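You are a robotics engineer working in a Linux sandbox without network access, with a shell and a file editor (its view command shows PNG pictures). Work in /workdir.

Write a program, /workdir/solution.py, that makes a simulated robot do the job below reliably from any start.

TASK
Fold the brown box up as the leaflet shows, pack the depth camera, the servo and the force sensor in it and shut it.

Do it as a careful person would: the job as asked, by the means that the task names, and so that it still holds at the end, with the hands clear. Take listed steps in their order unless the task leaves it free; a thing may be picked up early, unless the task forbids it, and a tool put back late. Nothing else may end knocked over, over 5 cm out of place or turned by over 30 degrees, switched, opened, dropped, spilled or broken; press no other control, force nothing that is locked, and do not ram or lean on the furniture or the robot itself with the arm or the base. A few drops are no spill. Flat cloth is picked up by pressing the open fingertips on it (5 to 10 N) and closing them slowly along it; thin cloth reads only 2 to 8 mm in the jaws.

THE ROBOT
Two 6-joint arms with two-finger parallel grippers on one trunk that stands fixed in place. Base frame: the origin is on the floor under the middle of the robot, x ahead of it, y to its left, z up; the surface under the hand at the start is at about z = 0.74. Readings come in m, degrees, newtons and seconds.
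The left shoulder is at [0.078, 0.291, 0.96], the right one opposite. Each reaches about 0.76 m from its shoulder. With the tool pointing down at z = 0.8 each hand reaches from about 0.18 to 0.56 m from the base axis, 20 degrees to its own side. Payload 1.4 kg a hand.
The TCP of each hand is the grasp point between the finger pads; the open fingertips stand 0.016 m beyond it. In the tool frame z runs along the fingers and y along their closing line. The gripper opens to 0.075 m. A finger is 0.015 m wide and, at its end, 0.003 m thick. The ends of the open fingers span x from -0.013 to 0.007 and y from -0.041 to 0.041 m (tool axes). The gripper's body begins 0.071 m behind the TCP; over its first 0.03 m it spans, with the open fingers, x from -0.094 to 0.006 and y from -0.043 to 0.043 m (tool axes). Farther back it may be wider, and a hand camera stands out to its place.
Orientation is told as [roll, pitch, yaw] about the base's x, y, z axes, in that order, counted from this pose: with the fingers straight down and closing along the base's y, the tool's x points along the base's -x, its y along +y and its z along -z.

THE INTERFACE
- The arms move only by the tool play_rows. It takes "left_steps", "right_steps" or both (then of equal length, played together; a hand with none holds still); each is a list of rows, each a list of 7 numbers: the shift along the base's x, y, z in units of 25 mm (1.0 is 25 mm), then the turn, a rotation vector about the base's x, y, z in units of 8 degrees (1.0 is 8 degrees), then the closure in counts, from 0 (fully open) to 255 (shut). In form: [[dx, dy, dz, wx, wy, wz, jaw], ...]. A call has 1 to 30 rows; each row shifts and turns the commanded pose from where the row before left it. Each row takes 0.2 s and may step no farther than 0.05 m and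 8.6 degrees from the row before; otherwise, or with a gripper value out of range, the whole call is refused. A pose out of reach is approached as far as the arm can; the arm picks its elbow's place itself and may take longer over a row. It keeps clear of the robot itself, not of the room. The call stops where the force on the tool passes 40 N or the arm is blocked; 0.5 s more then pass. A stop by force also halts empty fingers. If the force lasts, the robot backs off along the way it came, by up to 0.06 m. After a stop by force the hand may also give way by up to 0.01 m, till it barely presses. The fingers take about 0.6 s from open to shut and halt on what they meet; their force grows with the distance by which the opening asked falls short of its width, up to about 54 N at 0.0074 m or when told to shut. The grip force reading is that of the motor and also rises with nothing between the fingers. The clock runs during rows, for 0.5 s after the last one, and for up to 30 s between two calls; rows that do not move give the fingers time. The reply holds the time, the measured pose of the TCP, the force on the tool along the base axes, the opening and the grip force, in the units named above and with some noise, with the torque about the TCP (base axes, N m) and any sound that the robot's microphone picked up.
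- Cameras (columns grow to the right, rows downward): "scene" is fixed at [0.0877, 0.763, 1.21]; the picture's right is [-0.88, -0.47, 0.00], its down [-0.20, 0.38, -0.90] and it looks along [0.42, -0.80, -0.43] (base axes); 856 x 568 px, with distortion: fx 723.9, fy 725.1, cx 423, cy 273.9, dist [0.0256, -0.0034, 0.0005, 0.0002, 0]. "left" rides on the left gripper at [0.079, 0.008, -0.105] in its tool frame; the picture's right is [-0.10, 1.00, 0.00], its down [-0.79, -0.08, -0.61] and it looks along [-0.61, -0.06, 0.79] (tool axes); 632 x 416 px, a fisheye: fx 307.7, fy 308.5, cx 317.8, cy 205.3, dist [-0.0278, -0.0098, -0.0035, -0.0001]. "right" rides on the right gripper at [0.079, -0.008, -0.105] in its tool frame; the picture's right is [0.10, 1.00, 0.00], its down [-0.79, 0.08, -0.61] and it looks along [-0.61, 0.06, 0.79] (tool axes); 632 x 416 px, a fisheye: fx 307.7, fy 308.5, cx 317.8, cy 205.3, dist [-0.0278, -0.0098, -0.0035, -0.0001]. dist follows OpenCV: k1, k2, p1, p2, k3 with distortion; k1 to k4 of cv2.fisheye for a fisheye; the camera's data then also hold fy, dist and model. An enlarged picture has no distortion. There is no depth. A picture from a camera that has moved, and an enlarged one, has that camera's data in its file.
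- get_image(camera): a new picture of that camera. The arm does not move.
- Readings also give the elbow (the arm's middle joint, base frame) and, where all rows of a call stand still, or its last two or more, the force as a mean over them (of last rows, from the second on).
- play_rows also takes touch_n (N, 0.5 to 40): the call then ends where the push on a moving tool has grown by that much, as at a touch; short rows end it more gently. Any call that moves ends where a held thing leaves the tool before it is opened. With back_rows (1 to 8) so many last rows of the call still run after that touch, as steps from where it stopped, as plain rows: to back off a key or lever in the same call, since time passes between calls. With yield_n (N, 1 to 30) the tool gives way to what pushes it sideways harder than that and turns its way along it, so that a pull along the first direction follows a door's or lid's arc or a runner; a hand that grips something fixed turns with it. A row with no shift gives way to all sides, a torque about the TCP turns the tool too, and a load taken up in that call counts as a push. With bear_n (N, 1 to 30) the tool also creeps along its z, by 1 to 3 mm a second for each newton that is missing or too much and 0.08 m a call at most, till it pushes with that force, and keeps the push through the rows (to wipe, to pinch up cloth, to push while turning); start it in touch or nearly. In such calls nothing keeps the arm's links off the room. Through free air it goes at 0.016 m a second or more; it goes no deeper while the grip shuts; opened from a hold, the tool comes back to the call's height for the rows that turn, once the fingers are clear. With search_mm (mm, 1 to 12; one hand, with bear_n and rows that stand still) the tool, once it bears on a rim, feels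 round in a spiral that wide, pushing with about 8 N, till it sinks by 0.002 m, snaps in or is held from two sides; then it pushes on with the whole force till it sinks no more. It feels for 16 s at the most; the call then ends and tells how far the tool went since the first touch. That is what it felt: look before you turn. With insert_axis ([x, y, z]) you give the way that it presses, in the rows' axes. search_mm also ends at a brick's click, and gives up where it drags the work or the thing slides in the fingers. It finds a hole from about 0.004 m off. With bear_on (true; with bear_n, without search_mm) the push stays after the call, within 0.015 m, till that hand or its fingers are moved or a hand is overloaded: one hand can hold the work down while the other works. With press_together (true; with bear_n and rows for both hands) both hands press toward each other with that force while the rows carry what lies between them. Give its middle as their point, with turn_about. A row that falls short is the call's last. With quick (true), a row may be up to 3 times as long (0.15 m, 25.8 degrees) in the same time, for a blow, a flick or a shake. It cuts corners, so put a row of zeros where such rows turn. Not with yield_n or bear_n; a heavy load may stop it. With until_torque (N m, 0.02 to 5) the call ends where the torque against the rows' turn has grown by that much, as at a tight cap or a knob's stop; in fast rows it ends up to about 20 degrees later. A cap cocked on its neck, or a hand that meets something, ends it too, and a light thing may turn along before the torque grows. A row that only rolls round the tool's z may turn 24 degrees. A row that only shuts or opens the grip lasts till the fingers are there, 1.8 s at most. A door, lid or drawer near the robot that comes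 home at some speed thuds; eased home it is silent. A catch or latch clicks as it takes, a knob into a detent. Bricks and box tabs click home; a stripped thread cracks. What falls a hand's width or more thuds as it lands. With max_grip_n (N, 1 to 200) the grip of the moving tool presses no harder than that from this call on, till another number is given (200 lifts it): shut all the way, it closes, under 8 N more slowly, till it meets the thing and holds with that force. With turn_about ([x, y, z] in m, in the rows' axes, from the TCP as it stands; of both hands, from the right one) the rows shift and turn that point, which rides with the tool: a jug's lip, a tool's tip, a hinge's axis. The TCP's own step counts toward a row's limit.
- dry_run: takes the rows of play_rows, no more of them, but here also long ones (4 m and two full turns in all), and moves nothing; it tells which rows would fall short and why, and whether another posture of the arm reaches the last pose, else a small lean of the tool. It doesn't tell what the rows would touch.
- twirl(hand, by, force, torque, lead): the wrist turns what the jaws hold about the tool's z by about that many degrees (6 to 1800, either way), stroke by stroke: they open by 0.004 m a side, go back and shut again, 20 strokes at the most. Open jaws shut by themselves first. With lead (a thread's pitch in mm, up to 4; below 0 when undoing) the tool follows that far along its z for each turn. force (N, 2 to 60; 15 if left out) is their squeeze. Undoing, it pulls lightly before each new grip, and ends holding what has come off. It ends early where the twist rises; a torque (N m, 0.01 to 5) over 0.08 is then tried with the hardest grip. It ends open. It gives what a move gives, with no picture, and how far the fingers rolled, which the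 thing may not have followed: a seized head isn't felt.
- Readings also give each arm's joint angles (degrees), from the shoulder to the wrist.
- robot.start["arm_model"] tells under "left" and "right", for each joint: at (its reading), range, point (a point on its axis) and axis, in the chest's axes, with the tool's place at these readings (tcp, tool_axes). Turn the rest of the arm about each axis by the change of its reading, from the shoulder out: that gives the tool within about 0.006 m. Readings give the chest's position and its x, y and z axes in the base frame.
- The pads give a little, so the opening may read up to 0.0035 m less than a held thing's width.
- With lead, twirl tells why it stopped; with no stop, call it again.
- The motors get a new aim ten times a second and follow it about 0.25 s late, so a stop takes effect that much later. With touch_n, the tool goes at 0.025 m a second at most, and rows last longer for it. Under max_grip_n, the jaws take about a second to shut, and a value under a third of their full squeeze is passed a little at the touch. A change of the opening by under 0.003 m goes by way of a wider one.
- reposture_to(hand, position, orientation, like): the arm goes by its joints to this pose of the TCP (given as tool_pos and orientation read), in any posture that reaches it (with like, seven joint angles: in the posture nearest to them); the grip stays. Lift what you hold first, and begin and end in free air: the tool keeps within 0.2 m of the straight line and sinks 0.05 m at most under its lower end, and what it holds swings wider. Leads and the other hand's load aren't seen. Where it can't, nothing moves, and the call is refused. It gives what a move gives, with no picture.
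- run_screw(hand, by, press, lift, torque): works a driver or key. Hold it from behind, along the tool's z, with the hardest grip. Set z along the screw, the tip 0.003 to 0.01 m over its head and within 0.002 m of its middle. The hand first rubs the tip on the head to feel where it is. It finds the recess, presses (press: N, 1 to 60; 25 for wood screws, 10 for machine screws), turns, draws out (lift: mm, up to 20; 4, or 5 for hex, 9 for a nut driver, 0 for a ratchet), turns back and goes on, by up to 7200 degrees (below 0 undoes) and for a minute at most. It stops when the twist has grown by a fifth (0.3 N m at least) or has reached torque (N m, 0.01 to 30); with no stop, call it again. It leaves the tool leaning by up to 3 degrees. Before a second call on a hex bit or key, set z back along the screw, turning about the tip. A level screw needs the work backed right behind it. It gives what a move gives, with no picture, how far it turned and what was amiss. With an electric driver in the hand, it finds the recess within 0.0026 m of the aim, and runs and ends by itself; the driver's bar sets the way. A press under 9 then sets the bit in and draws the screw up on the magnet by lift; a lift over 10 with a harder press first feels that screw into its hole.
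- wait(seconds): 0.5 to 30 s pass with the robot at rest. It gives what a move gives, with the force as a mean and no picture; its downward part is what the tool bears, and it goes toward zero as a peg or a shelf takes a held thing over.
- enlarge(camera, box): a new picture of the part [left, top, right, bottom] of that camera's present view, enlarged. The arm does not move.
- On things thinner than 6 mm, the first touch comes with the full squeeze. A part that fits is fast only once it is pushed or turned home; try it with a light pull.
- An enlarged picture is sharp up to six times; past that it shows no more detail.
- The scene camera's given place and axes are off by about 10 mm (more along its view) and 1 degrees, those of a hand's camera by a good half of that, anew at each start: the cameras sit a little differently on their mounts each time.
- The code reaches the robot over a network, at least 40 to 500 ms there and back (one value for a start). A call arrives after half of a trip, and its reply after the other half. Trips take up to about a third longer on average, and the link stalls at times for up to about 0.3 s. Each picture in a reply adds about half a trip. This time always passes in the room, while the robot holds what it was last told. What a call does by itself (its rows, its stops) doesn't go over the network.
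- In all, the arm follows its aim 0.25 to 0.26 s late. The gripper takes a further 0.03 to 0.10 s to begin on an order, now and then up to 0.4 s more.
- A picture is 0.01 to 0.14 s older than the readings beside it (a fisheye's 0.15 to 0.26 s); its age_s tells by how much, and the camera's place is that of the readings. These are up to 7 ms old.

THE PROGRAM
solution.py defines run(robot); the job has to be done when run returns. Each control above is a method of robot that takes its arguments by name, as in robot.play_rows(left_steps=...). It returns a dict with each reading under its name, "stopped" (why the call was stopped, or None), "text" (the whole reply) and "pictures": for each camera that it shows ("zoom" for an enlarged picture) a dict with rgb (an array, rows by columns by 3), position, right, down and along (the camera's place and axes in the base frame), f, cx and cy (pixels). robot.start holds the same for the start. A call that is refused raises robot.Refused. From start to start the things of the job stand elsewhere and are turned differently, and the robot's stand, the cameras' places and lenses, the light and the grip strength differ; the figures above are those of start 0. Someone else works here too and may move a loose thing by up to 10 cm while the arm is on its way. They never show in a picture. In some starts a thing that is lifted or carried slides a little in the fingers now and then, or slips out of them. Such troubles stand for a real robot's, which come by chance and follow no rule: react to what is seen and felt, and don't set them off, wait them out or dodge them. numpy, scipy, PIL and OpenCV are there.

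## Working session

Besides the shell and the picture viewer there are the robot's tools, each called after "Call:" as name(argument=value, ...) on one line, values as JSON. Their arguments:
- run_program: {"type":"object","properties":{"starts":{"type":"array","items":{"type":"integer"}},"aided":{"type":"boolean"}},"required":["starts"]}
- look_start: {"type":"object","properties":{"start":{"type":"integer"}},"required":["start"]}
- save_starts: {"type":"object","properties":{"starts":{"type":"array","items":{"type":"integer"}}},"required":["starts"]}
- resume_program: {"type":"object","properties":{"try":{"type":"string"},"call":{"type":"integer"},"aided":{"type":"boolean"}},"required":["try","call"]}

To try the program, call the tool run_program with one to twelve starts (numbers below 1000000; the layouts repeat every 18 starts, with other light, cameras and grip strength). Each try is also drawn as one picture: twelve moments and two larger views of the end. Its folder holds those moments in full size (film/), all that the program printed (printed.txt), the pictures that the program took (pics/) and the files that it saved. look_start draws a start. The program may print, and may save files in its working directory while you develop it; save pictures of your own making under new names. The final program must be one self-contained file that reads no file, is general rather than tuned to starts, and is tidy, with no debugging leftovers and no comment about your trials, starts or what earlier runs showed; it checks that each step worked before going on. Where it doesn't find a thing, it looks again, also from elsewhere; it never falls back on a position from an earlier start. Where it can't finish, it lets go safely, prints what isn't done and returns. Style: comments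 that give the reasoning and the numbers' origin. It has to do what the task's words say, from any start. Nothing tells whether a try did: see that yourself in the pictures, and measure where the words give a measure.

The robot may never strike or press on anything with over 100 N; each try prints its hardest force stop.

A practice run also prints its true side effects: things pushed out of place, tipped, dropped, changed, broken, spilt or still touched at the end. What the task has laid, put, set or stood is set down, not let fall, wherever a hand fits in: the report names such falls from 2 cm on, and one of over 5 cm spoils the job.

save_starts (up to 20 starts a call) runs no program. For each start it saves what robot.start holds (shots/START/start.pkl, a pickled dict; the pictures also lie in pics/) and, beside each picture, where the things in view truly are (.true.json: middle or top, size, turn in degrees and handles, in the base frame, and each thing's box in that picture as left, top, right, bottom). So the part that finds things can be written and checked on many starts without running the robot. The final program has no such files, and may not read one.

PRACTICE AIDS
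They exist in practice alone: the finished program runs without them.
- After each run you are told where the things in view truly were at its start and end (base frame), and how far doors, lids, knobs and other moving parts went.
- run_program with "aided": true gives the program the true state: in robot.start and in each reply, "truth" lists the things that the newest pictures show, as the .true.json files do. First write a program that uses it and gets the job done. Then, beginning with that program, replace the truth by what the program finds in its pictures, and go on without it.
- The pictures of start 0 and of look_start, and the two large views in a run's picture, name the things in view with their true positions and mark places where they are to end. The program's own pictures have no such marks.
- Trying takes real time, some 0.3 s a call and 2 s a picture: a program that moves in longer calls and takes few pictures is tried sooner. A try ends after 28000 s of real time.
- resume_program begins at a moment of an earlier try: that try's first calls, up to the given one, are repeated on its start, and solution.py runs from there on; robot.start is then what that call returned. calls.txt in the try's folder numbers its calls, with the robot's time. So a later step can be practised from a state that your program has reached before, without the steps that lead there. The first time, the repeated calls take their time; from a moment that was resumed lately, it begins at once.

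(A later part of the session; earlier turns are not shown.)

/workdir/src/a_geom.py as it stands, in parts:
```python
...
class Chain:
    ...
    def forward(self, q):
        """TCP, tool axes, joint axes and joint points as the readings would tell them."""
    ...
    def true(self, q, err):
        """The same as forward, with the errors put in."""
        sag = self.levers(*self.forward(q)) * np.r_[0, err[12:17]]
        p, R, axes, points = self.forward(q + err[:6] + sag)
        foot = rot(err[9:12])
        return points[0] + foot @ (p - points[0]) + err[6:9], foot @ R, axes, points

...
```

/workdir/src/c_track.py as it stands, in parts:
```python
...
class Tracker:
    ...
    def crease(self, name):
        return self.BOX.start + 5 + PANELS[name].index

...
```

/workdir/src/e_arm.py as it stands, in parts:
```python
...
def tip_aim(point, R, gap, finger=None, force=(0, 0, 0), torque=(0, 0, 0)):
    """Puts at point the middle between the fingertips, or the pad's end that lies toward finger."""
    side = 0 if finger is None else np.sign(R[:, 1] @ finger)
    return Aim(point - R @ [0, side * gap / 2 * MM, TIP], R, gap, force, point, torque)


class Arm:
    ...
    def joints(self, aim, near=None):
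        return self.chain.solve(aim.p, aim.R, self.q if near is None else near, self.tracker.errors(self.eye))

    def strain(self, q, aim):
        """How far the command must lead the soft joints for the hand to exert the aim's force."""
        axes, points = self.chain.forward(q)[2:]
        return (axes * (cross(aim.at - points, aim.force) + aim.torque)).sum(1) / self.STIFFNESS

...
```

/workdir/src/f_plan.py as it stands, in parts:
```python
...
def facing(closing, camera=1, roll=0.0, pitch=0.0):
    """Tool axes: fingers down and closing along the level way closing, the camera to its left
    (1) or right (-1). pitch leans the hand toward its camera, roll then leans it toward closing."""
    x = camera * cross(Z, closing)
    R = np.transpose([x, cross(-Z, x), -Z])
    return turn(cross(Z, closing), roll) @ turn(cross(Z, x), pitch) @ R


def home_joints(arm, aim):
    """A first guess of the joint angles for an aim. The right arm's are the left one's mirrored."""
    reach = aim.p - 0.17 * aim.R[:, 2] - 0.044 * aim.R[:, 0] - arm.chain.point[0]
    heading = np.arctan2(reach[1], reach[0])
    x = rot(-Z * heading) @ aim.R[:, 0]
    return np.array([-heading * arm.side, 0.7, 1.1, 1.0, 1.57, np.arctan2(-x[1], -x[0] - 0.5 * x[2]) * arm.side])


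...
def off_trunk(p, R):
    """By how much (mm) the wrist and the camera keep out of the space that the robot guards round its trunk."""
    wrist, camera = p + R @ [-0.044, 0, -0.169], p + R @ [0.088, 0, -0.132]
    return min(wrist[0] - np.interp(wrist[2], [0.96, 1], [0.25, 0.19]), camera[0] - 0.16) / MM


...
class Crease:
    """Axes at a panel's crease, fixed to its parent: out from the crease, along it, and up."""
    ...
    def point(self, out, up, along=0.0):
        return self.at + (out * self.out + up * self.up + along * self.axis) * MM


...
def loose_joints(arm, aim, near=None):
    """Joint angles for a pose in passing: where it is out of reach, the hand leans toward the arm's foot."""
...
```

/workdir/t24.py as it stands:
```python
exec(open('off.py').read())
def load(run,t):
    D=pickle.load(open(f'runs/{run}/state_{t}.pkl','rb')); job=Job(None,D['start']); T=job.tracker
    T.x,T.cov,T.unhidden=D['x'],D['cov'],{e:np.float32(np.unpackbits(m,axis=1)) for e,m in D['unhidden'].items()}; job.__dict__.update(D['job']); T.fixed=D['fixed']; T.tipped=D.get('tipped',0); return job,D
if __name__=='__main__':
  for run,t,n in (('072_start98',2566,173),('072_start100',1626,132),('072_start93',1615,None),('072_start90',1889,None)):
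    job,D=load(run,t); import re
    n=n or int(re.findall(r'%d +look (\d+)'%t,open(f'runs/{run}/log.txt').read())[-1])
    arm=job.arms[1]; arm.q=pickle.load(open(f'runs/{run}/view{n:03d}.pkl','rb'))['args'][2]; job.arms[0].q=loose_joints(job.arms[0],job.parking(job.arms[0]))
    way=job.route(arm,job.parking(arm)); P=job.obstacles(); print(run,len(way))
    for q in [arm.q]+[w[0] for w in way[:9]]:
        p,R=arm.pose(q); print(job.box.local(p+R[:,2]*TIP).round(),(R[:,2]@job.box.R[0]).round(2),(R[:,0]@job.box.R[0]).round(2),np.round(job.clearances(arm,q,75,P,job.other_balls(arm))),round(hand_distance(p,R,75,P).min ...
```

```bash
cd /workdir && sed -n 330,667p src/i_job.py
```

```text
        arm = self.roles()[0]

        def plan(box, camera, pitch):
            crease = Crease(box, 'front')
            aim = tip_aim(self.ridge(box), facing(crease.out, camera, 0, pitch), 0)
            return [aim.moved(Z * 0.03), aim.pushing(-28 * Z)]

        action = self.choose(plan, stances([arm]), list(PANELS))
        self.pin_base(action)
        press = self.begin(action)[1]
        if not self.rolled():
            return
        arm.pressing = True
        self.bear(arm, press.pushing(-14 * Z))
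        for force in (22, 28, 28):
            if self.clicks < 2:
                self.move(arm, arm.bearing(press.pushing(-force * Z)))
        self.ease_off(arm)

    @staticmethod
    def ridge(box):
        return box.point('top', [0, -118, 0])

    def raise_back(self):
        """One hand tips the tray up by its front wall, so that the other can get under the lid.
        That one then stays there while the tray is set down again, and pushes the back wall upright."""
        front, back = self.roles()

        def pushing(box, camera, pitch):
            crease = Crease(box, 'back')

            def at(tilt, wall, lid):
                return on_lid(tilt + wall, lid, 60, 5) + 140 * (ray(tilt) - ray(0))

            # Pushed near its crease, the lid stays almost straight, so its wings pass the back ears.
            stops = [((240, 45), 60, 0), ((170, 28), 60, 0), ((80, 28), 60, 0), (at(25, 12, 15), 60, 0)]
            stops += [(at(tilt, wall, 13), lean, 3 * ray(tilt + wall + 105)) for tilt, wall, lean in (
                (17, 27, 56), (8, 44, 51), (0, 62, 45), (0, 78, 38), (0, 90, 32))]
            stops += [(at(0, 70, 10), 35, 0), (on_lid(40, 5, 60, 12), 50, 0), (on_lid(35, 5, 170, 25), 55, 0)]
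            return [tip_aim(crease.point(*point), facing(crease.out, camera, lean, pitch), 0, None,
                            force * np.ones(2) @ [crease.out, Z]) for point, lean, force in stops]

        def tipping(box, camera, pitch):
            crease = Crease(box, 'front')
            grip = tip_aim(self.ridge(box) - Z * 13.5 * MM, facing(crease.out, camera, 0, pitch), 30)
            tipped = [Aim(crease.at + turn(crease.axis, -tilt) @ (grip.p - crease.at), turn(crease.axis, -tilt) @ grip.R, 0,
                          -force * Z, torque=crease.axis * torque) for tilt, force, torque in (
                (0, 4, 0), (12, 4, 0), (25, 4, 0), (17, 8, 0.4), (8, 8, 0.4), (0, 8, 0.4))]
            return [grip.moved(Z * 0.04), grip, *tipped]

        self.park(back)
        tip = self.begin(self.choose(tipping, stances([front]), list(PANELS)))
        push = self.choose(pushing, stances([back]), list(PANELS)).aims(self.box)
        self.move(front, tip[1], step=12)
        self.jaws(front, 0, max_grip_n=35)
        if not 5 < front.gap < 13:
            raise Trouble('the front wall is not between the fingers')
        self.travel(back, push[0])
        self.settle(back, push[0], 2)
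        self.move(front, *tip[2:5], swing=4)
        self.move(back, *push[1:4], step=10)
        for held, pushed in zip(tip[5:], push[4:]):
            self.play({front: self.way(front, [held]), back: self.way(back, [pushed])}, step=6, swing=3)
        self.move(back, *push[7:9], step=6)
        self.wait(8)
        self.move(back, *push[9:], step=10)
        here = Aim(*front.pose(), 25)
        self.move(front, here)
        self.move(front, here.moved(Z * 0.07), step=15)
        self.tracker.guess('back', 45, 15)
        self.look_round()

    def folding_lid(self, box, *stance):
        """Under the lid and over with it, till the lower finger is behind the back wall. That finger would dig in
        if it slid down the wall. So for the last aim, which takes the lid down, the hand turns about it."""
        wall, lid = self.angle('back'), self.angle('lid')
        lean = max(40, 100 - wall - lid)
        stops = [(on_lid(wall, lid, 150, 30), lean), (on_lid(wall, lid, 60, 14), lean), (on_lid(66, 8, 60, 5), 42, 0, (-2, 1)),
                 (on_lid(78, 10, 60, 5), 38, 0, (-2.5, 0)), (on_lid(90, 12, 60, 5), 32, 0, (-3, -1))]
        stops += [(on_lid(90, lid, 60, off), lean, 71, (out, -3.5)) for lid, off, lean, out in (
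            (24, 4, 28, -2), (35, 3, 28, -1.7), (45, 2.5, 28, -1.5), (58, 1.5, 30, -1.3))]
        stops += [((4, 32) + gap * ray(180 - lean), lean, gap, force) for lean, gap, force in (
            (34, 71, (-1, -3.5)), (34, 71, (-3, -3)), (20, 53, (-2.5, -7)))]
        return [at_lid(box, stance, *stop) for stop in stops]

    def tucking(self, box, *stance):
        """Onto the ridge, off it, and out to watch. On the flap's face a fingertip would slide up and push the lid down.
        So the finger's back takes the flap's edge along, and ends as a shoehorn just inside the ridge and just over it."""
        ridge = (self.ridge(box) - Crease(box, 'back').at) @ Crease(box, 'back').out / MM
        stops = [((ridge, 75), -35), ((ridge, 46), -35, 0, (0, -12)), ((ridge - 1, 50), -35), ((-178, 72), -25), ((-178, 90), -25)]
        lid = (self.angle('back'), self.angle('lid')) if self.angle('back') > 75 else (90, 64)
        for more, clear, under, lean, push in ((0, 12, 8, -4, 0), (0, 4, 8, -4, 0), (15, 4, 11, -8, 3), (30, 3, 12, -13, 3)):
            out, up = on_flap(*lid, self.angle('flap') + more, PANELS['flap'].length, CARD / 2)
            stops.append(((min(out - clear, ridge + 4), max(up - under, 51)), lean, 0, (push, 0)))
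        stops += [((ridge + 11, 51), -15, 0, (3, 0)), ((ridge - 12, 57), -15)]
        return [at_lid(box, stance, *stop) for stop in stops]

    def shut(self):
        """One hand holds the tray by its ridge while the other folds the lid over. Then the first tucks the flap in.
        That was creased short of square, so it springs against the front wall and keeps the lid shut."""
        front, back = self.roles()
        fold = self.choose(self.folding_lid, stances([back]), list(PANELS))
        tuck = self.choose(self.tucking, stances([front]), list(PANELS), fold.balls())
        self.park(back)
        _, hold, *aside, watch = self.begin(tuck)[:5]
        self.bear(front, hold)
        front.pressing = True
        out, (first, under, *over, holding, backing, lowering) = Crease(self.box, 'back').out, fold.aims(self.box)
        self.travel(back, first)
        self.settle(back, first)
        self.move(back, under, step=15, max_grip_n=200)
        self.move(back, *over, step=4)
        self.tracker.guess('back', 90, 2)
        # The wings must have gone in by now, or the fingertip would have been held back.
        if (back.tip(-out) - over[-1].at)[2] > 10 * MM:
            self.move(back, *[aim.slack() for aim in (*over[-2::-1], under, first)], step=8)
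            self.look(front, [('back', 55, 10), ('lid', 20, 12)])
            raise Trouble('the wings did not go in')
        front.pressing = False
        self.move(front, *aside, step=12)
        # The back hand stays over the lid till that is seen to stay down by itself: once it has
        # sprung open, its wings catch on the back ears.
        pressed, guesses = False, [('lid', 64, 8), ('flap', self.angle('flap'), 3)]
        for tried in range(4):
            self.move(back, holding, step=4)
            self.ease_off(front)
            self.move(front, watch, step=12)
            with suppress(Trouble):
                self.look(front, guesses)
            # A wing that has come down on a side wall stops the lid at about 133 degrees.
            if pressed and self.bent('lid') > 172 or not tried and 125 < self.bent('lid') < 140:
                break
            pressed = self.bent('lid') > TUCKED or self.tuck_flap(tuck, backing, lowering)
            if pressed:
                self.press_lid(front, self.flush(self.box, *tuck.settings))
            guesses = [('back', 87, 2), ('lid', 80, 8), ('flap', 62, 4)]
        self.move(back, holding.slack(OPEN).moved(0.05 * (Z + out)), step=8)
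        self.look_round()

    def tuck_flap(self, tuck, backing, lowering):
        """The shoehorn stays where it is till the lid is seen to have come down past it."""
        front, back = self.roles()
        before, touch, *sweep, horn, away = tuck.aims(self.box)[5:]
        self.move(front, before, step=8)
        self.settle(front, before)
        self.move(front, touch, step=4)
        self.play({front: self.way(front, [*sweep, horn]), back: self.way(back, [backing])}, step=3)
        for more in (0, 3, 6, 9):
            self.settle(front, horn.moved(Crease(self.box, 'back').out * more * MM), 2)
            self.move(back, lowering, step=2, swing=1.5)
            with suppress(Trouble):
                self.look(front, [('back', 87, 2), ('lid', 82, 6), ('flap', 93, 6)])
            if self.bent('lid') > TUCKED:
                break
            self.move(back, backing, step=4, swing=4)
        self.move(front, away, step=6)
        self.wait(3)
        return self.bent('lid') > TUCKED

    def flush(self, box, camera, pitch):
        """With one fingertip on the lid and the other on the ridge, the lid goes down just flush."""
        out = Crease(box, 'back').out
        aim = tip_aim(self.ridge(box) + out * 2 * MM, facing(out, camera, 0, pitch), 16, -out)
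        return [aim.moved(Z * 0.035), aim.pushing(-14 * Z)]

    def press_lid(self, arm, aims):
        """A lid that resists before it is nearly down isn't forced."""
        self.move(arm, aims[0], step=12)
        self.settle(arm, aims[0], 2)
        arm.pressing = True
        if self.move(arm, aims[1].slack().moved(Z * 7 * MM), step=5, touch_n=12):
            self.bear(arm, aims[1])
            self.wait(6)

    def press_again(self):
        action, aims = self.alone(self.flush, stances(self.roles()[:1]), list(PANELS))
        self.press_lid(action.arm, aims)
        self.wait(20)
        self.look_round()


# ---------------------------------------------------------------- the job
class Job(Folder):
    def __init__(self, robot, start):
        super().__init__(robot, start)
        self.undone, self.lost = 'all', False
        self.laid_for = None               # what the box was last laid for, as long as it is to be kept so

    def step(self, what, done, act, tries=3):
        """Repeats act, which is told how often it was tried before, till done() holds."""
        self.undone, self.tracker.share, unreached = what, Tracker.SHARE, None
        for tried in range(tries):
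            if done() and not self.lost:
                return
            try:
                if self.lost:
                    self.recover()
                    if done():
                        return
                if self.laid_for and not any(map(self.packed, THINGS)):
                    if unreached:
                        self.lay(*self.laid_for, unreached.choice)
                        self.undone = what
                    # Each try that fails nudges the box a little, so now and then it is laid straight again.
                    if not self.lies_within(15 if unreached or tried % 7 == 6 else 45):
                        self.shift()
                unreached = None
                act(tried)
            except (Trouble, self.robot.Refused) as trouble:
                print(f'{what}: {trouble}; looking again')
                self.lost, unreached = True, trouble if isinstance(trouble, OutOfReach) else None
                # Panels that are seen edge-on show little outline, and would do so again from the same place.
                self.tracker.share = max(0.45, self.tracker.share - 0.15)
        if self.lost:
            self.recover()
        if not done():
            raise Trouble('it did not work')

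    def bend(self, what, name, least, wanted, act, tries):
        """Works on a crease till it keeps the wanted angle, but only once more after it has kept the least that will do."""
        needed = [wanted]

        def attempt(tried):
            before = self.bent(name)
            act(tried)
            needed.append(least if before > least else wanted)

        self.step(what, lambda: self.bent(name) > needed[-1], attempt, tries)

    def let_go(self):
        """Opens the hands that are down at the work, and takes them straight up."""
        for arm in self.arms:
            here = Aim(*arm.pose(), min(OPEN, arm.gap + 25) if arm.gap > 2 else arm.told_gap)
            if here.p[2] < TABLE + 0.09:
                self.leave(arm, here, here.moved(Z * 0.03), here.moved(Z * 0.08))
            arm.pressing, arm.spots = False, None

    def recover(self):
        self.let_go()
        if self.edge is not None:
            self.look_round()
        self.lost = False

    def shift(self):
        if self.angle('back') < 8:
            return self.drag()
        # The box balances on its back crease when it is rocked by 30 degrees, so it must go well beyond that.
        if self.on_lid and not self.tracker.tipped and self.angle('back') < 35:
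            self.raise_back()
        self.rock()

    def lay(self, borne=TRAY_BORNE, on_lid=0, nearer=0, unreached=None):
        """Clears the work place of things, and lays the box there."""
        self.laid_for, self.place, self.on_lid = None, self.work_place(borne, nearer, unreached), on_lid
        for name in THINGS:
            self.step(f'set the {name} aside', lambda: name not in self.things or not self.in_the_way(name, self.things[name]),
                      lambda _: self.set_aside(name), 5)
        # The arms can mostly make do with a box that didn't quite get there.
        with suppress(Trouble):
            self.step('lay the box straight', lambda: self.lies_within(25), lambda _: self.shift(), 4)
        self.laid_for = borne, on_lid, nearer

    def find_all(self):
        self.step('find the blank', lambda: self.edge is not None, lambda _: self.survey())
        for name in THINGS:
            self.step(f'find the {name}', lambda: name in self.things, lambda _: self.look_round(), 2)

    def sides(self):
        near = self.roles()[0].side
        for name, borne in ((('side', near), TRAY_BORNE), (('side', -near), FAR_BORNE)):
            self.lay(borne)
            self.bend('fold a side up', name, 76, 81, lambda _: self.bite(name, 151), 24)

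    def fold_ears(self, ear, wanted):
        for name in ((ear, 1), (ear, -1)):
            # An ear short of square overhangs its wall's crease, and that wall then jams on it.
            self.bend('fold an ear in', name, 83, wanted, lambda tried: self.push_ear(name, min(153 + 3 * tried, 162)), 6)

    def ears(self):
        self.lay()
        self.fold_ears('back ear', 84.5)
        self.fold_ears('front ear', 84.5)
        for name in (('side', 1), ('side', -1)):
            self.bend('square a side', name, 60, 78, lambda _: self.square_side(name), 4)

    def front_wall(self):
        self.step('crease the inner wall', lambda: self.bent('inner') > 12.5, lambda _: self.bite('top', 42), 12)
        self.step('raise the front wall', lambda: self.angle('front') > 30, lambda _: self.raise_front())
        self.step("crease the wall's top", lambda: self.angle('top') > 32, lambda _: self.crease_top())

    def inner_wall(self):
        self.step('roll the inner wall over till its tabs click', lambda: self.tracker.fixed, lambda _: self.roll_over(), 5)

    def back_wall(self):
        self.lost = True                   # the ears are looked at anew, in case they were brushed
        self.fold_ears('back ear', 83)
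        self.bend('raise the back wall', 'back', 35, 38, lambda _: self.raise_back(), 4)

    def fold_wing(self, name):
        # A wing that is 5 degrees short of its side wall's angle comes down on top of that.
        self.bend('fold a wing in', name, 86, 88.5, lambda _: self.bite(name, 156 + 5 * (self.angle(name) > 78)), 24)
        self.finished.append(name)

    def wings(self):
        """The raised lid would give way before the creases of its wings and its flap do. So the box
        is rocked onto it meanwhile, for the table to back it."""
        near, self.rocked = self.roles()[0].side, True
        self.finished += [('back ear', 1), ('back ear', -1), 'back']
        self.lay([(92, 69), (87, 215), (20, 245)], on_lid=1)
        self.fold_wing(('wing', near))
        self.step('fold the flap in', lambda: self.angle('flap') > 48, lambda _: self.bite('flap', 102), 16)
        self.finished.append('flap')
        self.lay(FAR_BORNE[1:], on_lid=1, nearer=0.03)
        self.fold_wing(('wing', -near))
        self.lay()

    def contents(self):
        for name in 2 * list(THINGS):      # twice, in case a later thing has pushed an earlier one
            self.step(f'pack the {name}', lambda: self.packed(name),
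                      lambda _: self.pack(name) if name in self.things else self.look_round(), 10)

    def lid(self):
        self.laid_for, self.rocked = None, False
        self.bend('shut the lid', 'lid', 173, 175, lambda _: self.press_again() if self.bent('lid') > TUCKED else self.shut(), 5)


def run(robot):
    job = Job(robot, robot.start)
    try:
        for stage in (job.find_all, job.sides, job.ears, job.front_wall, job.inner_wall, job.back_wall, job.wings,
                      job.contents, job.lid):
            stage()
        print('The box is folded, packed and shut.')
    except Exception as trouble:           # whatever went wrong, the hands must still let go
        print(f'Not done: {job.undone} ({trouble}), nor what comes after that.')
    with suppress(Trouble, robot.Refused):
        job.let_go()
        job.park(*job.arms)
```

```bash
cd /workdir && grep -n "force" runs/075_start156/printed.txt | head; ls runs/075_start156 | grep state | head -30 | tr '\n' ' '; grep -n -i "stop" runs/075_start156/log.txt | cut -c1-260 | head -12; sed -n '/class Chain/,$p' src/a_geom.py
```

```text
state_0.pkl state_1051.pkl state_1108.pkl state_113.pkl state_1188.pkl state_1224.pkl state_1319.pkl state_1360.pkl state_1409.pkl state_144.pkl state_1463.pkl state_1511.pkl state_1563.pkl state_1611.pkl state_1664.pkl state_1715.pkl state_1745.pkl state_179.pkl state_1793.pkl state_1836.pkl state_1873.pkl state_1927.pkl state_1976.pkl state_2008.pkl state_2062.pkl state_2108.pkl state_2138.pkl state_215.pkl state_2181.pkl state_2263.pkl 44:  80 TEXT stopped in row 3 (left hand): the force on the tool changed by as much as was asked; the commanded pose now lies on the row's line, as far along as the tool got []
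82: 141 TEXT stopped in row 3 (right hand): the force on the tool passed its limit at 40 N (the readings are from after the stop); the commanded pose is now the measured one []
183: 306 TEXT stopped in row 3 (left hand): the force on the tool passed its limit at 52 N (the readings are from after the stop); the commanded pose is now the measured one []
215: 358 TEXT stopped in row 3 (left hand): the force on the tool passed its limit at 72 N (the readings are from after the stop); the commanded pose is now the measured one []
219: 360 TEXT stopped in row 3 (left hand): the force on the tool passed its limit at 40 N (the readings are from after the stop); the commanded pose is now the measured one []
224: 364 TEXT stopped in row 13 (left hand): the arm was blocked; the commanded pose is now the measured one []
236: 383 TEXT stopped in row 24 (left hand): the arm was blocked; the commanded pose is now the measured one []
241: 389 TEXT stopped in row 16 (left hand): the arm was blocked; the commanded pose is now the measured one []
914:1780 TEXT stopped in row 4 (right hand): the force on the tool passed its limit at 43 N (the readings are from after the stop); the commanded pose is now the measured one []
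class Chain:
    """An arm's kinematics from robot.start['arm_model'], and a model of their errors.

    The errors are 6 joint offsets, 6 of the arm's foot, the sag of 5 joints for each metre
    of the gripper's lever, and 6 of the camera's mount. USUAL and SPREAD are their size for
    this make of arm; their values are found anew from pictures of the blank.
    """

    JOINTS = [0, 1, 3, 4, 5, 6]    # the third of the seven readings is no joint
    USUAL = np.r_[0, 0.003, 0.003, 0, 0, 0, 0, 0, -0.002, 0.002, -0.015, 0, 0.019, 0.008, 0.04, 0.03, 0.01, [0] * 6]
    SPREAD = np.r_[0.014, 0.006, 0.006, [0.035] * 3, 0.01, 0.002, 0.003, 0.003, 0.004, 0.003,
                   0.006, 0.008, 0.02, 0.025, 0.02, [0.006] * 3, [0.009] * 3]

    def __init__(self, model, chest):
        self.at = np.radians(model['at'])[self.JOINTS]
        self.range = np.radians(model['range'])[self.JOINTS]
        self.point = np.array(model['point'])[self.JOINTS] + chest
        self.axis = unit(np.array(model['axis'])[self.JOINTS])
        self.tcp = np.array(model['tcp']) + chest
        self.axes = Rotation.from_matrix(np.array(model['tool_axes']).T).as_matrix()

    def forward(self, q):
        """TCP, tool axes, joint axes and joint points as the readings would tell them."""
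        R, t, axes, points = np.eye(3), np.zeros(3), [], []
        for axis, point, angle in zip(self.axis, self.point, q - self.at):
            axes.append(R @ axis)
            points.append(R @ point + t)
            R = R @ rot(axis * angle)
            t = points[-1] - R @ point
        return R @ self.tcp + t, R @ self.axes, np.array(axes), np.array(points)

    @staticmethod
    def levers(p, R, axes, points):
        """The lever of the gripper's weight about each joint."""
        return cross(p + R @ [-0.035, 0, -0.1] - points, axes)[:, 2]

    def true(self, q, err):
        """The same as forward, with the errors put in."""
        sag = self.levers(*self.forward(q)) * np.r_[0, err[12:17]]
        p, R, axes, points = self.forward(q + err[:6] + sag)
        foot = rot(err[9:12])
        return points[0] + foot @ (p - points[0]) + err[6:9], foot @ R, axes, points

    def solve(self, p, R, q, err=None):
        """Joint angles near q for a pose: a read one, or with err a true one. None if there are none."""
        weight = np.array([1, 1, 1, 0.2, 0.2, 0.2])
        for _ in range(40):
            p1, R1, axes, points = self.forward(q) if err is None else self.true(q, err)
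            miss = np.r_[p - p1, cv2.Rodrigues(R @ R1.T)[0][:, 0]] * weight
            if np.abs(miss).max() < 2e-5:
                return q
            J = np.hstack([cross(axes, p1 - points), axes]).T * weight[:, None]
            step = np.linalg.solve(J.T @ J + 1e-5 * np.eye(6), J.T @ miss)
            q = q + step * min(1, 0.4 / np.abs(step).max())
        return None

    def margin(self, q):
        """Degrees left to the nearest joint limit."""
        if q is None:
            return -90.0
        return np.degrees(min((q - self.range[:, 0]).min(), (self.range[:, 1] - q).min()))

    def ease(self, q):
        """The same, but a nearly straight elbow counts as a limit too: there the arm neither
        follows its command nor reckons its force well."""
        return self.margin(q) if q is None else min(self.margin(q), (np.degrees(q[2]) - 35) / 2)
```

```bash
cd /workdir && sed -n 165,245p runs/075_start156/log.txt | cut -c1-250
```

```text
 270    . settle l [117 -48 24] [-0 -1 -4] g 56.8 0 
 272    . settle l [116 -45 26] [0 -0 -3] g 56.8 0 
 274    . bear l [115 -45 6] [-1 1 3] g 56.8 0 
 275    . bear l [115 -44 2] [-0 0 2] g 56.8 0 
 276    . bear l [115 -44 2] [-1 -1 6] g 57 0 
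 278    . bear l [118 -43 1] [3 -3 11] g 57.5 1 
 278    . bear l [119 -43 0] [1 0 18] g 57.4 1 
 279    . bear l [120 -44 -0] [2 -0 20] g 57.4 0 
 282    . bite l [119 -43 -0] [1 1 20] g 47.7 10 
 284    . bite l [117 -43 2] [-1 0 24] g 42.3 20 s+=22
 285    . bite l [115 -44 4] [-3 0 21] g 41.7 19 s+=28
 287    . bite l [114 -44 6] [-3 0 23] g 41 19 s+=34
 289    . bite l [112 -44 9] [-1 1 22] g 39.6 21 s+=40
 291    . bite l [110 -45 10] [-3 -1 20] g 39.6 22 s+=45
 292    . bite l [108 -44 11] [-3 2 20] g 39.6 20 s+=51
 294    . bite l [107 -44 13] [-4 -1 19] g 39.5 20 s+=56
 295    . bite l [105 -44 14] [-3 -0 17] g 39.3 19 s+=61
 300    . bite l [105 -43 17] [-0 -0 21] g 31.9 28 s+=66
 306 TEXT stopped in row 3 (left hand): the force on the tool passed its limit at 52 N (the readings are from after the stop); the commanded pose is now the measured one []
 306   resync left take [23.7 4.6 -77] 44
 306   resync left play [0 0 0] 0
 306    . leave l [105 -40 20] [3 -2 2] g 39.3 0 s+=34
 309    . leave l [126 -47 73] [2 -1 -0] g 74.9 0 s+=29
 309   use look_across left [30 25] [1.5 46.5 49.2] 0s
 310    . travel l [154 -49 70] [4 -2 -1] g 74.9 0 
 311   use look_across left [-90 0] [0.3 32.6 54.3] 0s
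 314    . travel l [33 -49 70] [-5 4 -0] g 74.9 0 
 315   look 37 L 254/264,212/217 [433 54 181] [-6 2 0]  s+=28/29 fe+=0/0 be+=-0/0
 315 BITE [side 1] 151
 315   use bite left [-1 10 45 44] [7.1 10.1 24.1] 1s
 319    . travel l [116 -48 29] [3 -3 -2] g 53 0 
 320   look 38 L 186/196 [434 55 182] [-5 3 1] 
 322    . settle l [113 -46 33] [1 1 -2] g 53 0 
 324    . settle l [113 -44 35] [1 -0 -3] g 53 0 
 326    . bear l [115 -48 5] [0 -0 2] g 53 0 
 327    . bear l [115 -46 2] [1 1 3] g 53 0 
 328    . bear l [115 -47 1] [-1 0 10] g 52.8 0 
 329    . bear l [118 -46 1] [2 0 14] g 52.8 0 
 330    . bear l [119 -47 -0] [1 -1 17] g 52.8 1 
 331    . bear l [119 -47 -1] [0 0 22] g 52.8 0 
 334    . bite l [118 -46 -1] [1 0 21] g 44 3 
 336    . bite l [114 -46 2] [-0 -1 23] g 37.9 20 s+=36
 337    . bite l [112 -47 4] [-2 -0 21] g 37.5 19 s+=42
 339    . bite l [110 -47 6] [-3 -1 22] g 36.9 20 s+=48
 340    . bite l [109 -47 7] [-3 -0 21] g 37 18 s+=54
 342    . bite l [107 -47 9] [-2 0 22] g 36.2 19 s+=60
 344    . bite l [106 -47 10] [4 -3 20] g 35.8 18 s+=66
 346    . bite l [103 -47 13] [0 -2 20] g 32.7 19 s+=74
 347    . bite l [100 -46 15] [-2 0 19] g 28.2 18 s+=83
 353    . bite l [91 -46 3] [0 0 17] g 2.9 19 s+=131
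 358 TEXT stopped in row 3 (left hand): the force on the tool passed its limit at 72 N (the readings are from after the stop); the commanded pose is now the measured one []
 358   resync left take [157.6 -60.3 -72.8] 34.9
 358   resync left play [0 0 0] 0
 358    . leave l [-29 31 13] [-17 -2 10] g 8.6 0 ba=1
 360 TEXT stopped in row 3 (left hand): the force on the tool passed its limit at 40 N (the readings are from after the stop); the commanded pose is now the measured one []
 360   resync left take [155 -73.1 -83.4] 42.8
 360   resync left play [0 0 0] 0
 360    . leave l [-26 46 3] [17 -2 -3] g 74.8 0 s+=76
 360   use look_across left [0 25] [9.6 19.7 4] 0s
 364 TEXT stopped in row 13 (left hand): the arm was blocked; the commanded pose is now the measured one []
 364   resync left take [9.3 2.3 83] 11.2
 364   resync left play [0 0 0] 0
 364    . travel l [-37 45 91] [-5 1 -3] g 74.8 0 
 366   resync left travel [0.2 -0.2 0.1] 0.1
 369    . travel l [-62 57 39] [2 -0 1] g 74.8 0 
 370   resync left travel [32.6 -8.8 31.7] 7
 373    . travel l [-61 57 38] [1 0 2] g 74.8 0 
 374   resync left travel [32.5 -8.7 31.2] 7.1
 374 TROUBLE bite Trouble('the left arm was held up on its way') [look_across travel]
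 374 RECOVER
 377    . leave l [-61 57 37] [1 -1 1] g 74.8 0 
 383 TEXT stopped in row 24 (left hand): the arm was blocked; the commanded pose is now the measured one []
 383   resync left take [275.1 86.6 -102.2] 11.7
 383   resync left play [0 0 0] 0
 383    . travel l [-106 -448 119] [-2 -1 -1] g 74.8 0 
 384   resync left travel [0 -0.1 -0.1] 0
 389 TEXT stopped in row 16 (left hand): the arm was blocked; the commanded pose is now the measured one []
 389   resync left take [4.3 -1.3 -1.4] 1.6
 389   resync left play [0 0 0] 0
 389    . travel l [169 -369 222] [-2 -1 -2] g 74.8 0 
 390   resync left travel [-0.1 0.1 -0.6] 0.2
```

```bash
cd /workdir && ls runs/075_start156 | grep state | sed 's/state_//; s/.pkl//' | sort -n | head -14 | tr '\n' ' '; grep -n "35[0-9]\.\|36[0-9]\." runs/075_start156/calls.txt | head -20 | cut -c1-900
```

```text
0 37 85 113 144 179 215 263 315 374 412 464 518 570 220:220 351.4 s wait
221:221 353.0 s play_rows
222:222 357.7 s wait
223:223 358.9 s play_rows
224:224 360.6 s play_rows
225:225 364.8 s play_rows
226:226 366.0 s wait
227:227 369.1 s play_rows
776:776 1350.9 s play_rows
777:777 1356.4 s play_rows
778:778 1359.7 s play_rows
779:779 1360.8 s wait
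780:780 1361.0 s get_image
781:781 1367.0 s play_rows
782:782 1368.2 s wait
```

```bash
cd /workdir && sed -n 246,275p runs/075_start156/log.txt | cut -c1-200; cat > t36.py <<'E'
from t24 import *
np.set_printoptions(suppress=True,precision=1,linewidth=200)
job,D=load('075_start156',315)
arm=job.arms[0]
print(np.degrees(arm.chain.range).T)
for n in range(36,48):
    v=pickle.load(open(f'runs/075_start156/view{n:03d}.pkl','rb'))['args']; print(n,v[0],np.degrees(v[2]))
name=('side',1); crease=Crease(job.box,name)
q=None
for by,gap,force in ((0,53,22),(20,36,22),(44,28,16),(44,3,16),(44,0,7),(44,3,7),(44,10,7),(44,17,7),(44,40,7),(44,66,7)):
    aim=tip_aim(crease.point(-4,2.5,45),facing(crease.out,-1,-by,10),gap,-crease.out,-force*Z)
    q=arm.joints(aim,home_joints(arm,aim) if q is None else q); ql=loose_joints(arm,aim,q)
    print(by,gap,np.degrees(q),np.degrees(ql),np.degrees(arm.strain(q,aim)),off_trunk(*arm.chain.forward(q)[:2]))
E
python3 t36.py
```

```text
 391    . travel l [172 -369 223] [-3 -2 -2] g 74.8 0 
 394    . tour l [110 -190 266] [-2 -0 -1] g 74.8 0 r [122 295 263] [-4 -1 -2] g 74.7 0 
 401    . tour l [91 -217 246] [3 0 2] g 74.8 0 r [105 324 243] [4 0 2] g 74.7 0 
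 406    . tour l [29 -185 246] [-6 2 -3] g 74.8 0 r [47 295 243] [-5 -1 -3] g 74.7 0 
 411    . tour l [34 -128 224] [5 -1 2] g 74.8 0 r [44 236 222] [5 1 1] g 74.7 0 
 412   look 39 L 307/326,242/247,239/242,198/203,155/162,83/83,272/279,245/247 [567 -16 186] [-5 2 0]  s+=75/76
 412   thing 46 depth camera 0.89 [400 -492 84] [0 3 -1]
 412   thing 46 servo 0.80 [348 308 84] [-3 -4 -3]
 412   thing 46 force sensor 0.86 [444 312 0] [-7 -2 -12]
 412 DRAG
 412   use drag left [-145 0 15] [0 15.8 37.4] 0s
 412   use drag right [225 0 25] [1 14.8 22.1] 0s
 424    . travel l [272 -467 226] [3 2 2] g 74.8 0 
 430    . travel r [6 229 53] [-5 0 1] g 0.3 41 
 435    . travel l [4 -146 57] [-7 1 1] g 0 41 
 437   look 47 L 238/268 [570 -16 186] [-2 2 0] 
 439    . bear l [5 -146 5] [-3 1 2] g 0 41 
 440    . bear l [4 -145 3] [-1 -1 3] g 0 41 
 440    . bear l [4 -145 2] [-2 -0 8] g 0 40 
 442    . bear l [6 -145 0] [-3 2 10] g 0 41 
 443    . bear l [7 -145 -0] [2 0 15] g 0 41 
 444    . bear r [7 228 3] [-3 -1 2] g 0.3 41 
 445    . bear r [8 228 2] [-8 -2 8] g 0.3 41 
 446    . bear r [9 229 -0] [1 0 16] g 0.3 41 
 449    . drag l [44 -160 -3] [7 -2 14] g 0 40 r [38 214 -2] [7 -2 15] g 0.3 41 
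 451    . drag l [64 -175 -3] [7 -4 20] g 0 41 r [60 202 -2] [8 -5 16] g 0.3 41 
 452    . drag l [82 -191 -2] [5 -3 18] g 0 41 r [83 188 -2] [9 -6 18] g 0.3 42 
 454    . drag l [98 -207 -2] [5 -2 17] g 0 41 r [105 173 -2] [10 -7 18] g 0.3 40 
 455    . drag l [108 -219 -1] [5 -3 15] g 0 41 r [125 160 -2] [9 -8 20] g 0.3 40 
 456    . drag l [119 -233 0] [4 -2 14] g 0 40 r [145 145 -1] [10 -8 19] g 0.3 41 
[[-148.  -88.    2.  -88.    2. -118.]
 [ 173.  118.  175.   88.  178.  118.]]Traceback (most recent call last):
  File "/workdir/t36.py", line 7, in <module>
    v=pickle.load(open(f'runs/075_start156/view{n:03d}.pkl','rb'))['args']; print(n,v[0],np.degrees(v[2]))
                  ~~~~^^^^^^^^^^^^^^^^^^^^^^^^^^^^^^^^^^^^^^^^^^^
FileNotFoundError: [Errno 2] No such file or directory: 'runs/075_start156/view036.pkl'
```

```bash
cd /workdir && sed -i 's/^for n in range(36,48):/for n in [n for n in range(36,48) if os.path.exists(f"runs\/075_start156\/view{n:03d}.pkl")]:/; 1a import os' t36.py && python3 t36.py; ls runs/075_start156 | grep -v state | head; ls runs/075_start156/pics | sed -n 36,56p | tr '\n' ' '
```

```text
[[-148.  -88.    2.  -88.    2. -118.]
 [ 173.  118.  175.   88.  178.  118.]]
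37 0 [ 32.6  29.  101.3  39.7  79.  -60.8]
38 0 [ 41.7  23.2 121.7  22.4  81.7 -47.7]
39 0 [11.   5.  88.3 80.6 88.4 10.6]
47 0 [19.7 53.9 62.  43.4 89.7  4.5]
0 53 [ 41.5  27.2 123.2  16.4  81.2 -46.5] [ 41.5  27.2 123.2  16.4  81.2 -46.5] [ 0.   1.1  0.7  2.8 -4.1  1.2] 57.438730339583465
20 36 [ 33.9  41.1 100.3  43.1  68.8 -54.7] [ 33.9  41.1 100.3  43.1  68.8 -54.7] [ 0.   1.1  0.5 -3.7  1.1 -1.5] 132.3876064814335
44 28 [ 28.4  65.2  65.8  78.6  59.  -65.9] [ 28.4  65.2  65.8  78.6  59.  -65.9] [ 0.   0.8  0.2 -8.4  3.1 -2.8] 205.06714001567354
44 3 [ 27.8  68.4  61.5  80.   59.3 -66.4] [ 27.8  68.4  61.5  80.   59.3 -66.4] [ 0.   0.8  0.2 -8.9  3.4 -3. ] 214.0258914565804
44 0 [ 27.7  68.8  60.9  80.2  59.3 -66.5] [ 27.7  68.8  60.9  80.2  59.3 -66.5] [ 0.   0.3  0.1 -3.9  1.5 -1.3] 215.1040153514315
44 3 [ 27.8  68.4  61.5  80.   59.3 -66.4] [ 27.8  68.4  61.5  80.   59.3 -66.4] [ 0.   0.3  0.1 -3.9  1.5 -1.3] 214.01903711943498
44 10 [ 28.   67.5  62.8  79.6  59.2 -66.3] [ 28.   67.5  62.8  79.6  59.2 -66.3] [ 0.   0.3  0.1 -3.8  1.4 -1.3] 211.51966119659377
44 17 [ 28.1  66.6  64.   79.2  59.1 -66.1] [ 28.1  66.6  64.   79.2  59.1 -66.1] [ 0.   0.3  0.1 -3.8  1.4 -1.3] 209.01044998891194
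44 40 [ 28.6  63.8  67.8  78.   58.8 -65.6] [ 28.6  63.8  67.8  78.   58.8 -65.6] [ 0.   0.3  0.1 -3.6  1.3 -1.2] 200.76220007615476
44 66 [ 29.3  60.7  71.7  76.8  58.4 -65.1] [ 29.3  60.7  71.7  76.8  58.4 -65.1] [ 0.   0.3  0.1 -3.3  1.2 -1.1] 191.4388736677118
calls.txt
film
film.png
log.txt
pics
printed.txt
solution.py
view001.pkl
view002.pkl
view003.pkl
037_left.png 038_right.json 038_right.png 045_left.json 045_left.png 054_left.json 054_left.png 062_left.json 062_left.png 066_left.json 066_left.png 075_left.json 075_left.png 081_left.json 081_left.png 090_left.json 090_left.png 1021_right.json 1021_right.png 1024_right.json 1024_right.png 
```

```bash
cd /workdir && for f in runs/07[2-5]_start*/log.txt; do awk -v f=$(basename $(dirname $f)) '/use bite/{u=$4" "$5" "$6" "$7" "$8" "$9" "$10} /passed its limit/{match($0,/at [0-9]+ N/); n=substr($0,RSTART+3,RLENGTH-5); row=$6; want=1; next} want&&/ \. /{print f,$1,$3,"row",row,n,($3=="leave"||$3=="bite")?u:""; want=0}' $f; done | sort -k6,6nr | head -40
```

```text
075_start156 358 leave row 3 72 left [-1 10 45 44] [7.1 10.1
072_start102 337 leave row 3 55 left [-1 0 0 38] [5 12.8
075_start156 306 leave row 3 52 left [-1 10 45 44] [6.8 10.5
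075_start152 448 bite row 3 48 left [-1 0 -45 50] [5.9 3.7
074_start128 494 bite row 4 47 left [-1 0 -45 50] [3.9 7
074_start138 282 leave row 3 47 left [-1 0 0 38] [5.4 11.3
072_start98 2222 bite row 3 46 right [1 0 -18 29] [0.4 14.9
074_start136 1810 leave row 6 46 right [1 0 -18 29] [0.4 14.8
073_start113 564 bite row 3 45 left [-1 0 -45 50] [1.8 10.4
072_start98 2234 leave row 6 44 right [1 0 -18 29] [0.4 14.9
074_start136 1799 bite row 4 44 right [1 0 -18 29] [0.4 14.8
072_start98 649 bite row 4 43 left [-1 0 -45 50] [2.9 8.7
075_start156 1780 bite row 4 43 right [-1 0 18 50] [5.3 8.8
074_start131 261 leave row 4 42 left [-1 0 45 38] [6.8 10.5
072_start101 749 bite row 2 40 right [-1 10 18 42] [13.8 21.8
072_start102 1221 leave row 5 40 right [-1 0 -18 38] [9.4 5.3
072_start102 209 bite row 3 40 left [-1 0 0 38] [5 12.4
072_start102 241 bite row 2 40 left [-1 0 0 38] [5 12.7
072_start102 315 bite row 2 40 left [-1 0 0 38] [5 12.8
072_start105 269 leave row 5 40 left [-1 0 0 32] [7.5 12.9
072_start91 342 leave row 5 40 left [-1 10 0 44] [5.4 11.3
072_start98 2029 drag row 2 40 
072_start98 238 bite row 6 40 left [-1 0 0 32] [7.5 13.5
072_start98 277 bite row 3 40 left [-1 0 0 32] [7.5 13.2
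072_start98 316 bite row 3 40 left [-1 0 0 32] [7.5 12.3
073_start110 400 bite row 2 40 left [-1 0 -45 50] [3.3 8
073_start116 125 drag row 3 40 
073_start116 156 drag row 3 40 
073_start116 184 drag row 1 40 
073_start117 229 leave row 5 40 left [-1 0 45 32] [8.4 13.9
073_start117 558 bite row 2 40 left [-1 0 -45 50] [6.4 2.8
073_start119 1456 bite row 4 40 left [1 0 -18 50] [3.5 6.8
073_start124 309 leave row the 40 left [-1 0 45 38] [7.2 9.8
074_start127 491 bite row 1 40 left [-1 0 -45 50] [2.3 9.6
074_start127 684 bite row 2 40 left [1 0 -45 50] [4.8 5.5
074_start128 136 bite row 2 40 left [-1 0 0 32] [7.5 13.2
074_start129 258 leave row 5 40 left [-1 0 45 38] [5.9 12.3
074_start129 898 bite row 2 40 left [1 10 -18 42] [13.3 18.6
074_start132 948 bite row 2 40 left [1 10 -18 42] [13.8 27.3
074_start132 978 bite row 9 40 left [1 10 -18 42] [14.3 27.4
```

```bash
cd /workdir && grep -n "thing.*force sensor\|ASIDE\|PACK" runs/075_start150/log.txt | cut -c1-120 | head -14; for s in $(seq 0 17); do python3 - $s <<'E'
import json,sys,glob
s=sys.argv[1]; out={}
for f in glob.glob(f'shots/{s}/pics/*.true.json'):
    d=json.load(open(f)); d=d if isinstance(d,list) else d.get('things',d)
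    for t in d:
        n=t.get('name','')
        if any(k in n for k in ('camera','servo','sensor')): out[n[:12]]=[round(x*1000) for x in (t.get('middle') or t.get('top'))[:2]]
print(s,out)
E
done
```

```text
29:  36   thing 16 force sensor 0.70 [208 144 0] [0 -1 21]
530:1012   thing 86 force sensor 0.70 [204 144 0] [-4 -1 21]
562:1107   thing 95 force sensor 0.70 [204 144 0] [-4 -1 21]
861:1699 PACK depth camera
884:1749   thing 140 force sensor 0.67 [204 144 0] [-4 -1 21]
885:1749 PACK depth camera
901:1808 PACK servo
920:1849 PACK force sensor
923:1867   thing 147 force sensor 0.98 [204 144 0] [-4 -1 21]
931:1875 TROUBLE pack Trouble('the fingers met something on their way to the force sensor') [carry]
942:1902   thing 155 force sensor 0.75 [204 144 0] [-4 -1 21]
943:1902 PACK force sensor
947:1933   thing 156 force sensor 0.98 [202 142 0] [-6 -3 21]
954:1940 TROUBLE pack Trouble('the fingers met something on their way to the force sensor') [carry]Traceback (most recent call last):
  File "<stdin>", line 7, in <module>
TypeError: 'NoneType' object is not subscriptable
Traceback (most recent call last):
  File "<stdin>", line 7, in <module>
TypeError: 'NoneType' object is not subscriptable
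Traceback (most recent call last):
  File "<stdin>", line 7, in <module>
TypeError: 'NoneType' object is not subscriptable
Traceback (most recent call last):
  File "<stdin>", line 7, in <module>
TypeError: 'NoneType' object is not subscriptable
Traceback (most recent call last):
  File "<stdin>", line 7, in <module>
TypeError: 'NoneType' object is not subscriptable
Traceback (most recent call last):
  File "<stdin>", line 7, in <module>
TypeError: 'NoneType' object is not subscriptable
Traceback (most recent call last):
  File "<stdin>", line 7, in <module>
TypeError: 'NoneType' object is not subscriptable
Traceback (most recent call last):
  File "<stdin>", line 7, in <module>
TypeError: 'NoneType' object is not subscriptable
Traceback (most recent call last):
  File "<stdin>", line 7, in <module>
TypeError: 'NoneType' object is not subscriptable
Traceback (most recent call last):
  File "<stdin>", line 7, in <module>
TypeError: 'NoneType' object is not subscriptable
Traceback (most recent call last):
  File "<stdin>", line 7, in <module>
TypeError: 'NoneType' object is not subscriptable
Traceback (most recent call last):
  File "<stdin>", line 7, in <module>
TypeError: 'NoneType' object is not subscriptable
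Traceback (most recent call last):
  File "<stdin>", line 7, in <module>
TypeError: 'NoneType' object is not subscriptable
Traceback (most recent call last):
  File "<stdin>", line 7, in <module>
TypeError: 'NoneType' object is not subscriptable
Traceback (most recent call last):
  File "<stdin>", line 7, in <module>
TypeError: 'NoneType' object is not subscriptable
Traceback (most recent call last):
  File "<stdin>", line 7, in <module>
TypeError: 'NoneType' object is not subscriptable
Traceback (most recent call last):
  File "<stdin>", line 7, in <module>
TypeError: 'NoneType' object is not subscriptable
Traceback (most recent call last):
  File "<stdin>", line 7, in <module>
TypeError: 'NoneType' object is not subscriptable
```

```bash
cd /workdir && for d in runs/07[2-5]_start*; do n=${d##*start}; echo "$((n%18)) $n $(grep -m3 '  thing' $d/log.txt | sed -E 's/.*thing [0-9]+ (.).* [01]\.[0-9]+ \[([-0-9]+) ([-0-9]+).*/\1 \2,\3/' | tr '\n' ' ') $(grep -c 'use carry' $d/log.txt)"; done | sort -n; grep -n "def mirrored" -A4 src/*.py; grep -n "def inside" -A5 src/*.py
```

```text
0 108 d 508,-332 s 496,388 f 412,336  4
0 144 d 508,-332 s 500,384 f 416,332  4
0 90 d 504,-332 s 496,388 f 416,336  4
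1 127 d 348,-464 s 484,256 f 560,188  5
1 91 d 344,-464 s 484,256 f 560,188  7
2 110 d 448,-448 s 428,244 f 548,268  4
2 128 d 448,-444 s 428,244 f 548,268  6
2 92 d 448,-448 s 428,244 f 548,268  4
3 129 d 428,-340 s 360,384 f 248,272  0
3 147 d 428,-340 s 360,384 f 248,272  3
3 93 d 432,-340 s 360,384 f 248,272  3
4 112 d 304,-532 s 428,216 f 304,176  5
4 148 d 308,-532 s 428,216 f 304,176  6
5 113 d 460,-436 s 332,160 f 432,280  6
5 131 d 460,-436 s 332,160 f 432,280  5
6 114 d 272,-376 s 336,308 f 208,144  4
6 132 d 272,-376 s 336,304 f 208,144  3
6 150 d 272,-380 s 336,304 f 208,144  13
7 115 d 312,-356 s 232,264 f 316,272  4
7 151 d 312,-356 s 236,264 f 316,272  5
7 97 d 316,-356 s 232,264 f 316,272  4
8 116 d 636,-320 s 424,272 f 312,236  4
8 134 d 636,-316 s 424,272 f 312,236  8
8 152 d 636,-316 s 424,272 f 312,236  8
8 98 d 636,-320 s 424,272 f 312,236  7
9 117 d 544,-292 s 308,256 f 540,248  5
9 153 d 544,-296 s 308,256 f 540,248  5
10 100 d 408,-324 s 584,248 f 448,268  4
10 136 d 408,-324 s 584,244 f 448,268  4
11 101 d 296,-352 s 268,200 f 444,332  5
11 119 d 296,-352 s 268,200 f 444,332  11
11 137 d 296,-352 s 268,200 f 448,332  5
11 155 d 296,-352 s 268,204 f 444,332  4
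12 102 d 400,-492 s 332,108 f 432,108  5
12 138 d 404,-488 s 332,108 f 432,108  5
12 156 d 400,-492 s 332,108 f 436,108  5
13 121 d 252,-420 s 344,156 f 220,80  6
13 157 d 252,-420 s 344,156 f 220,80  5
14 104 d 312,-192 s 296,408 f 380,388  4
14 140 d 312,-188 s 296,408 f 384,388  4
15 105 d 444,-328 s 660,260 f 396,308  4
15 141 d 444,-328 s 660,264 f 396,308  4
16 124 d 448,-384 s 364,268 f 480,180  5
16 160 d 448,-384 s 368,268 f 480,180  5
17 107 d 564,-296 s 688,240 f 468,268  4
17 125 d 564,-292 s 688,240 f 468,268  4
17 143 d 564,-296 s 688,240 f 468,268  4
17 161 d 564,-296 s 692,240 f 468,268  4
src/b_box.py:9:def mirrored(half):
src/b_box.py-10-    return half + [(-u, v) for u, v in reversed(half)]
src/b_box.py-11-
src/b_box.py-12-
src/b_box.py-13-def blank_panels():
src/a_geom.py:69:def inside(polygon, points):
src/a_geom.py-70-    """Which 2-D points lie in the polygon (even-odd rule)."""
src/a_geom.py-71-    a, b = polygon, np.roll(polygon, -1, 0)
src/a_geom.py-72-    x, y = points[..., 0, None], points[..., 1, None]
src/a_geom.py-73-    at = a[:, 0] + (y - a[:, 1]) * (b[:, 0] - a[:, 0]) / (b[:, 1] - a[:, 1] + 1e-15)
src/a_geom.py-74-    return (((a[:, 1] > y) != (b[:, 1] > y)) & (x < at)).sum(-1) % 2 == 1
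--
src/i_job.py:63:        def inside_by():
src/i_job.py-64-            return min(OPEN - 6 - length * cosd(self.bent(edge)), length + 2) if over else 4
src/i_job.py-65-
src/i_job.py-66-        def width():
src/i_job.py-67-            return inside_by() + length * cosd(self.bent(edge)) + CARD / 2 * sind(self.bent(edge))
src/i_job.py-68-
```

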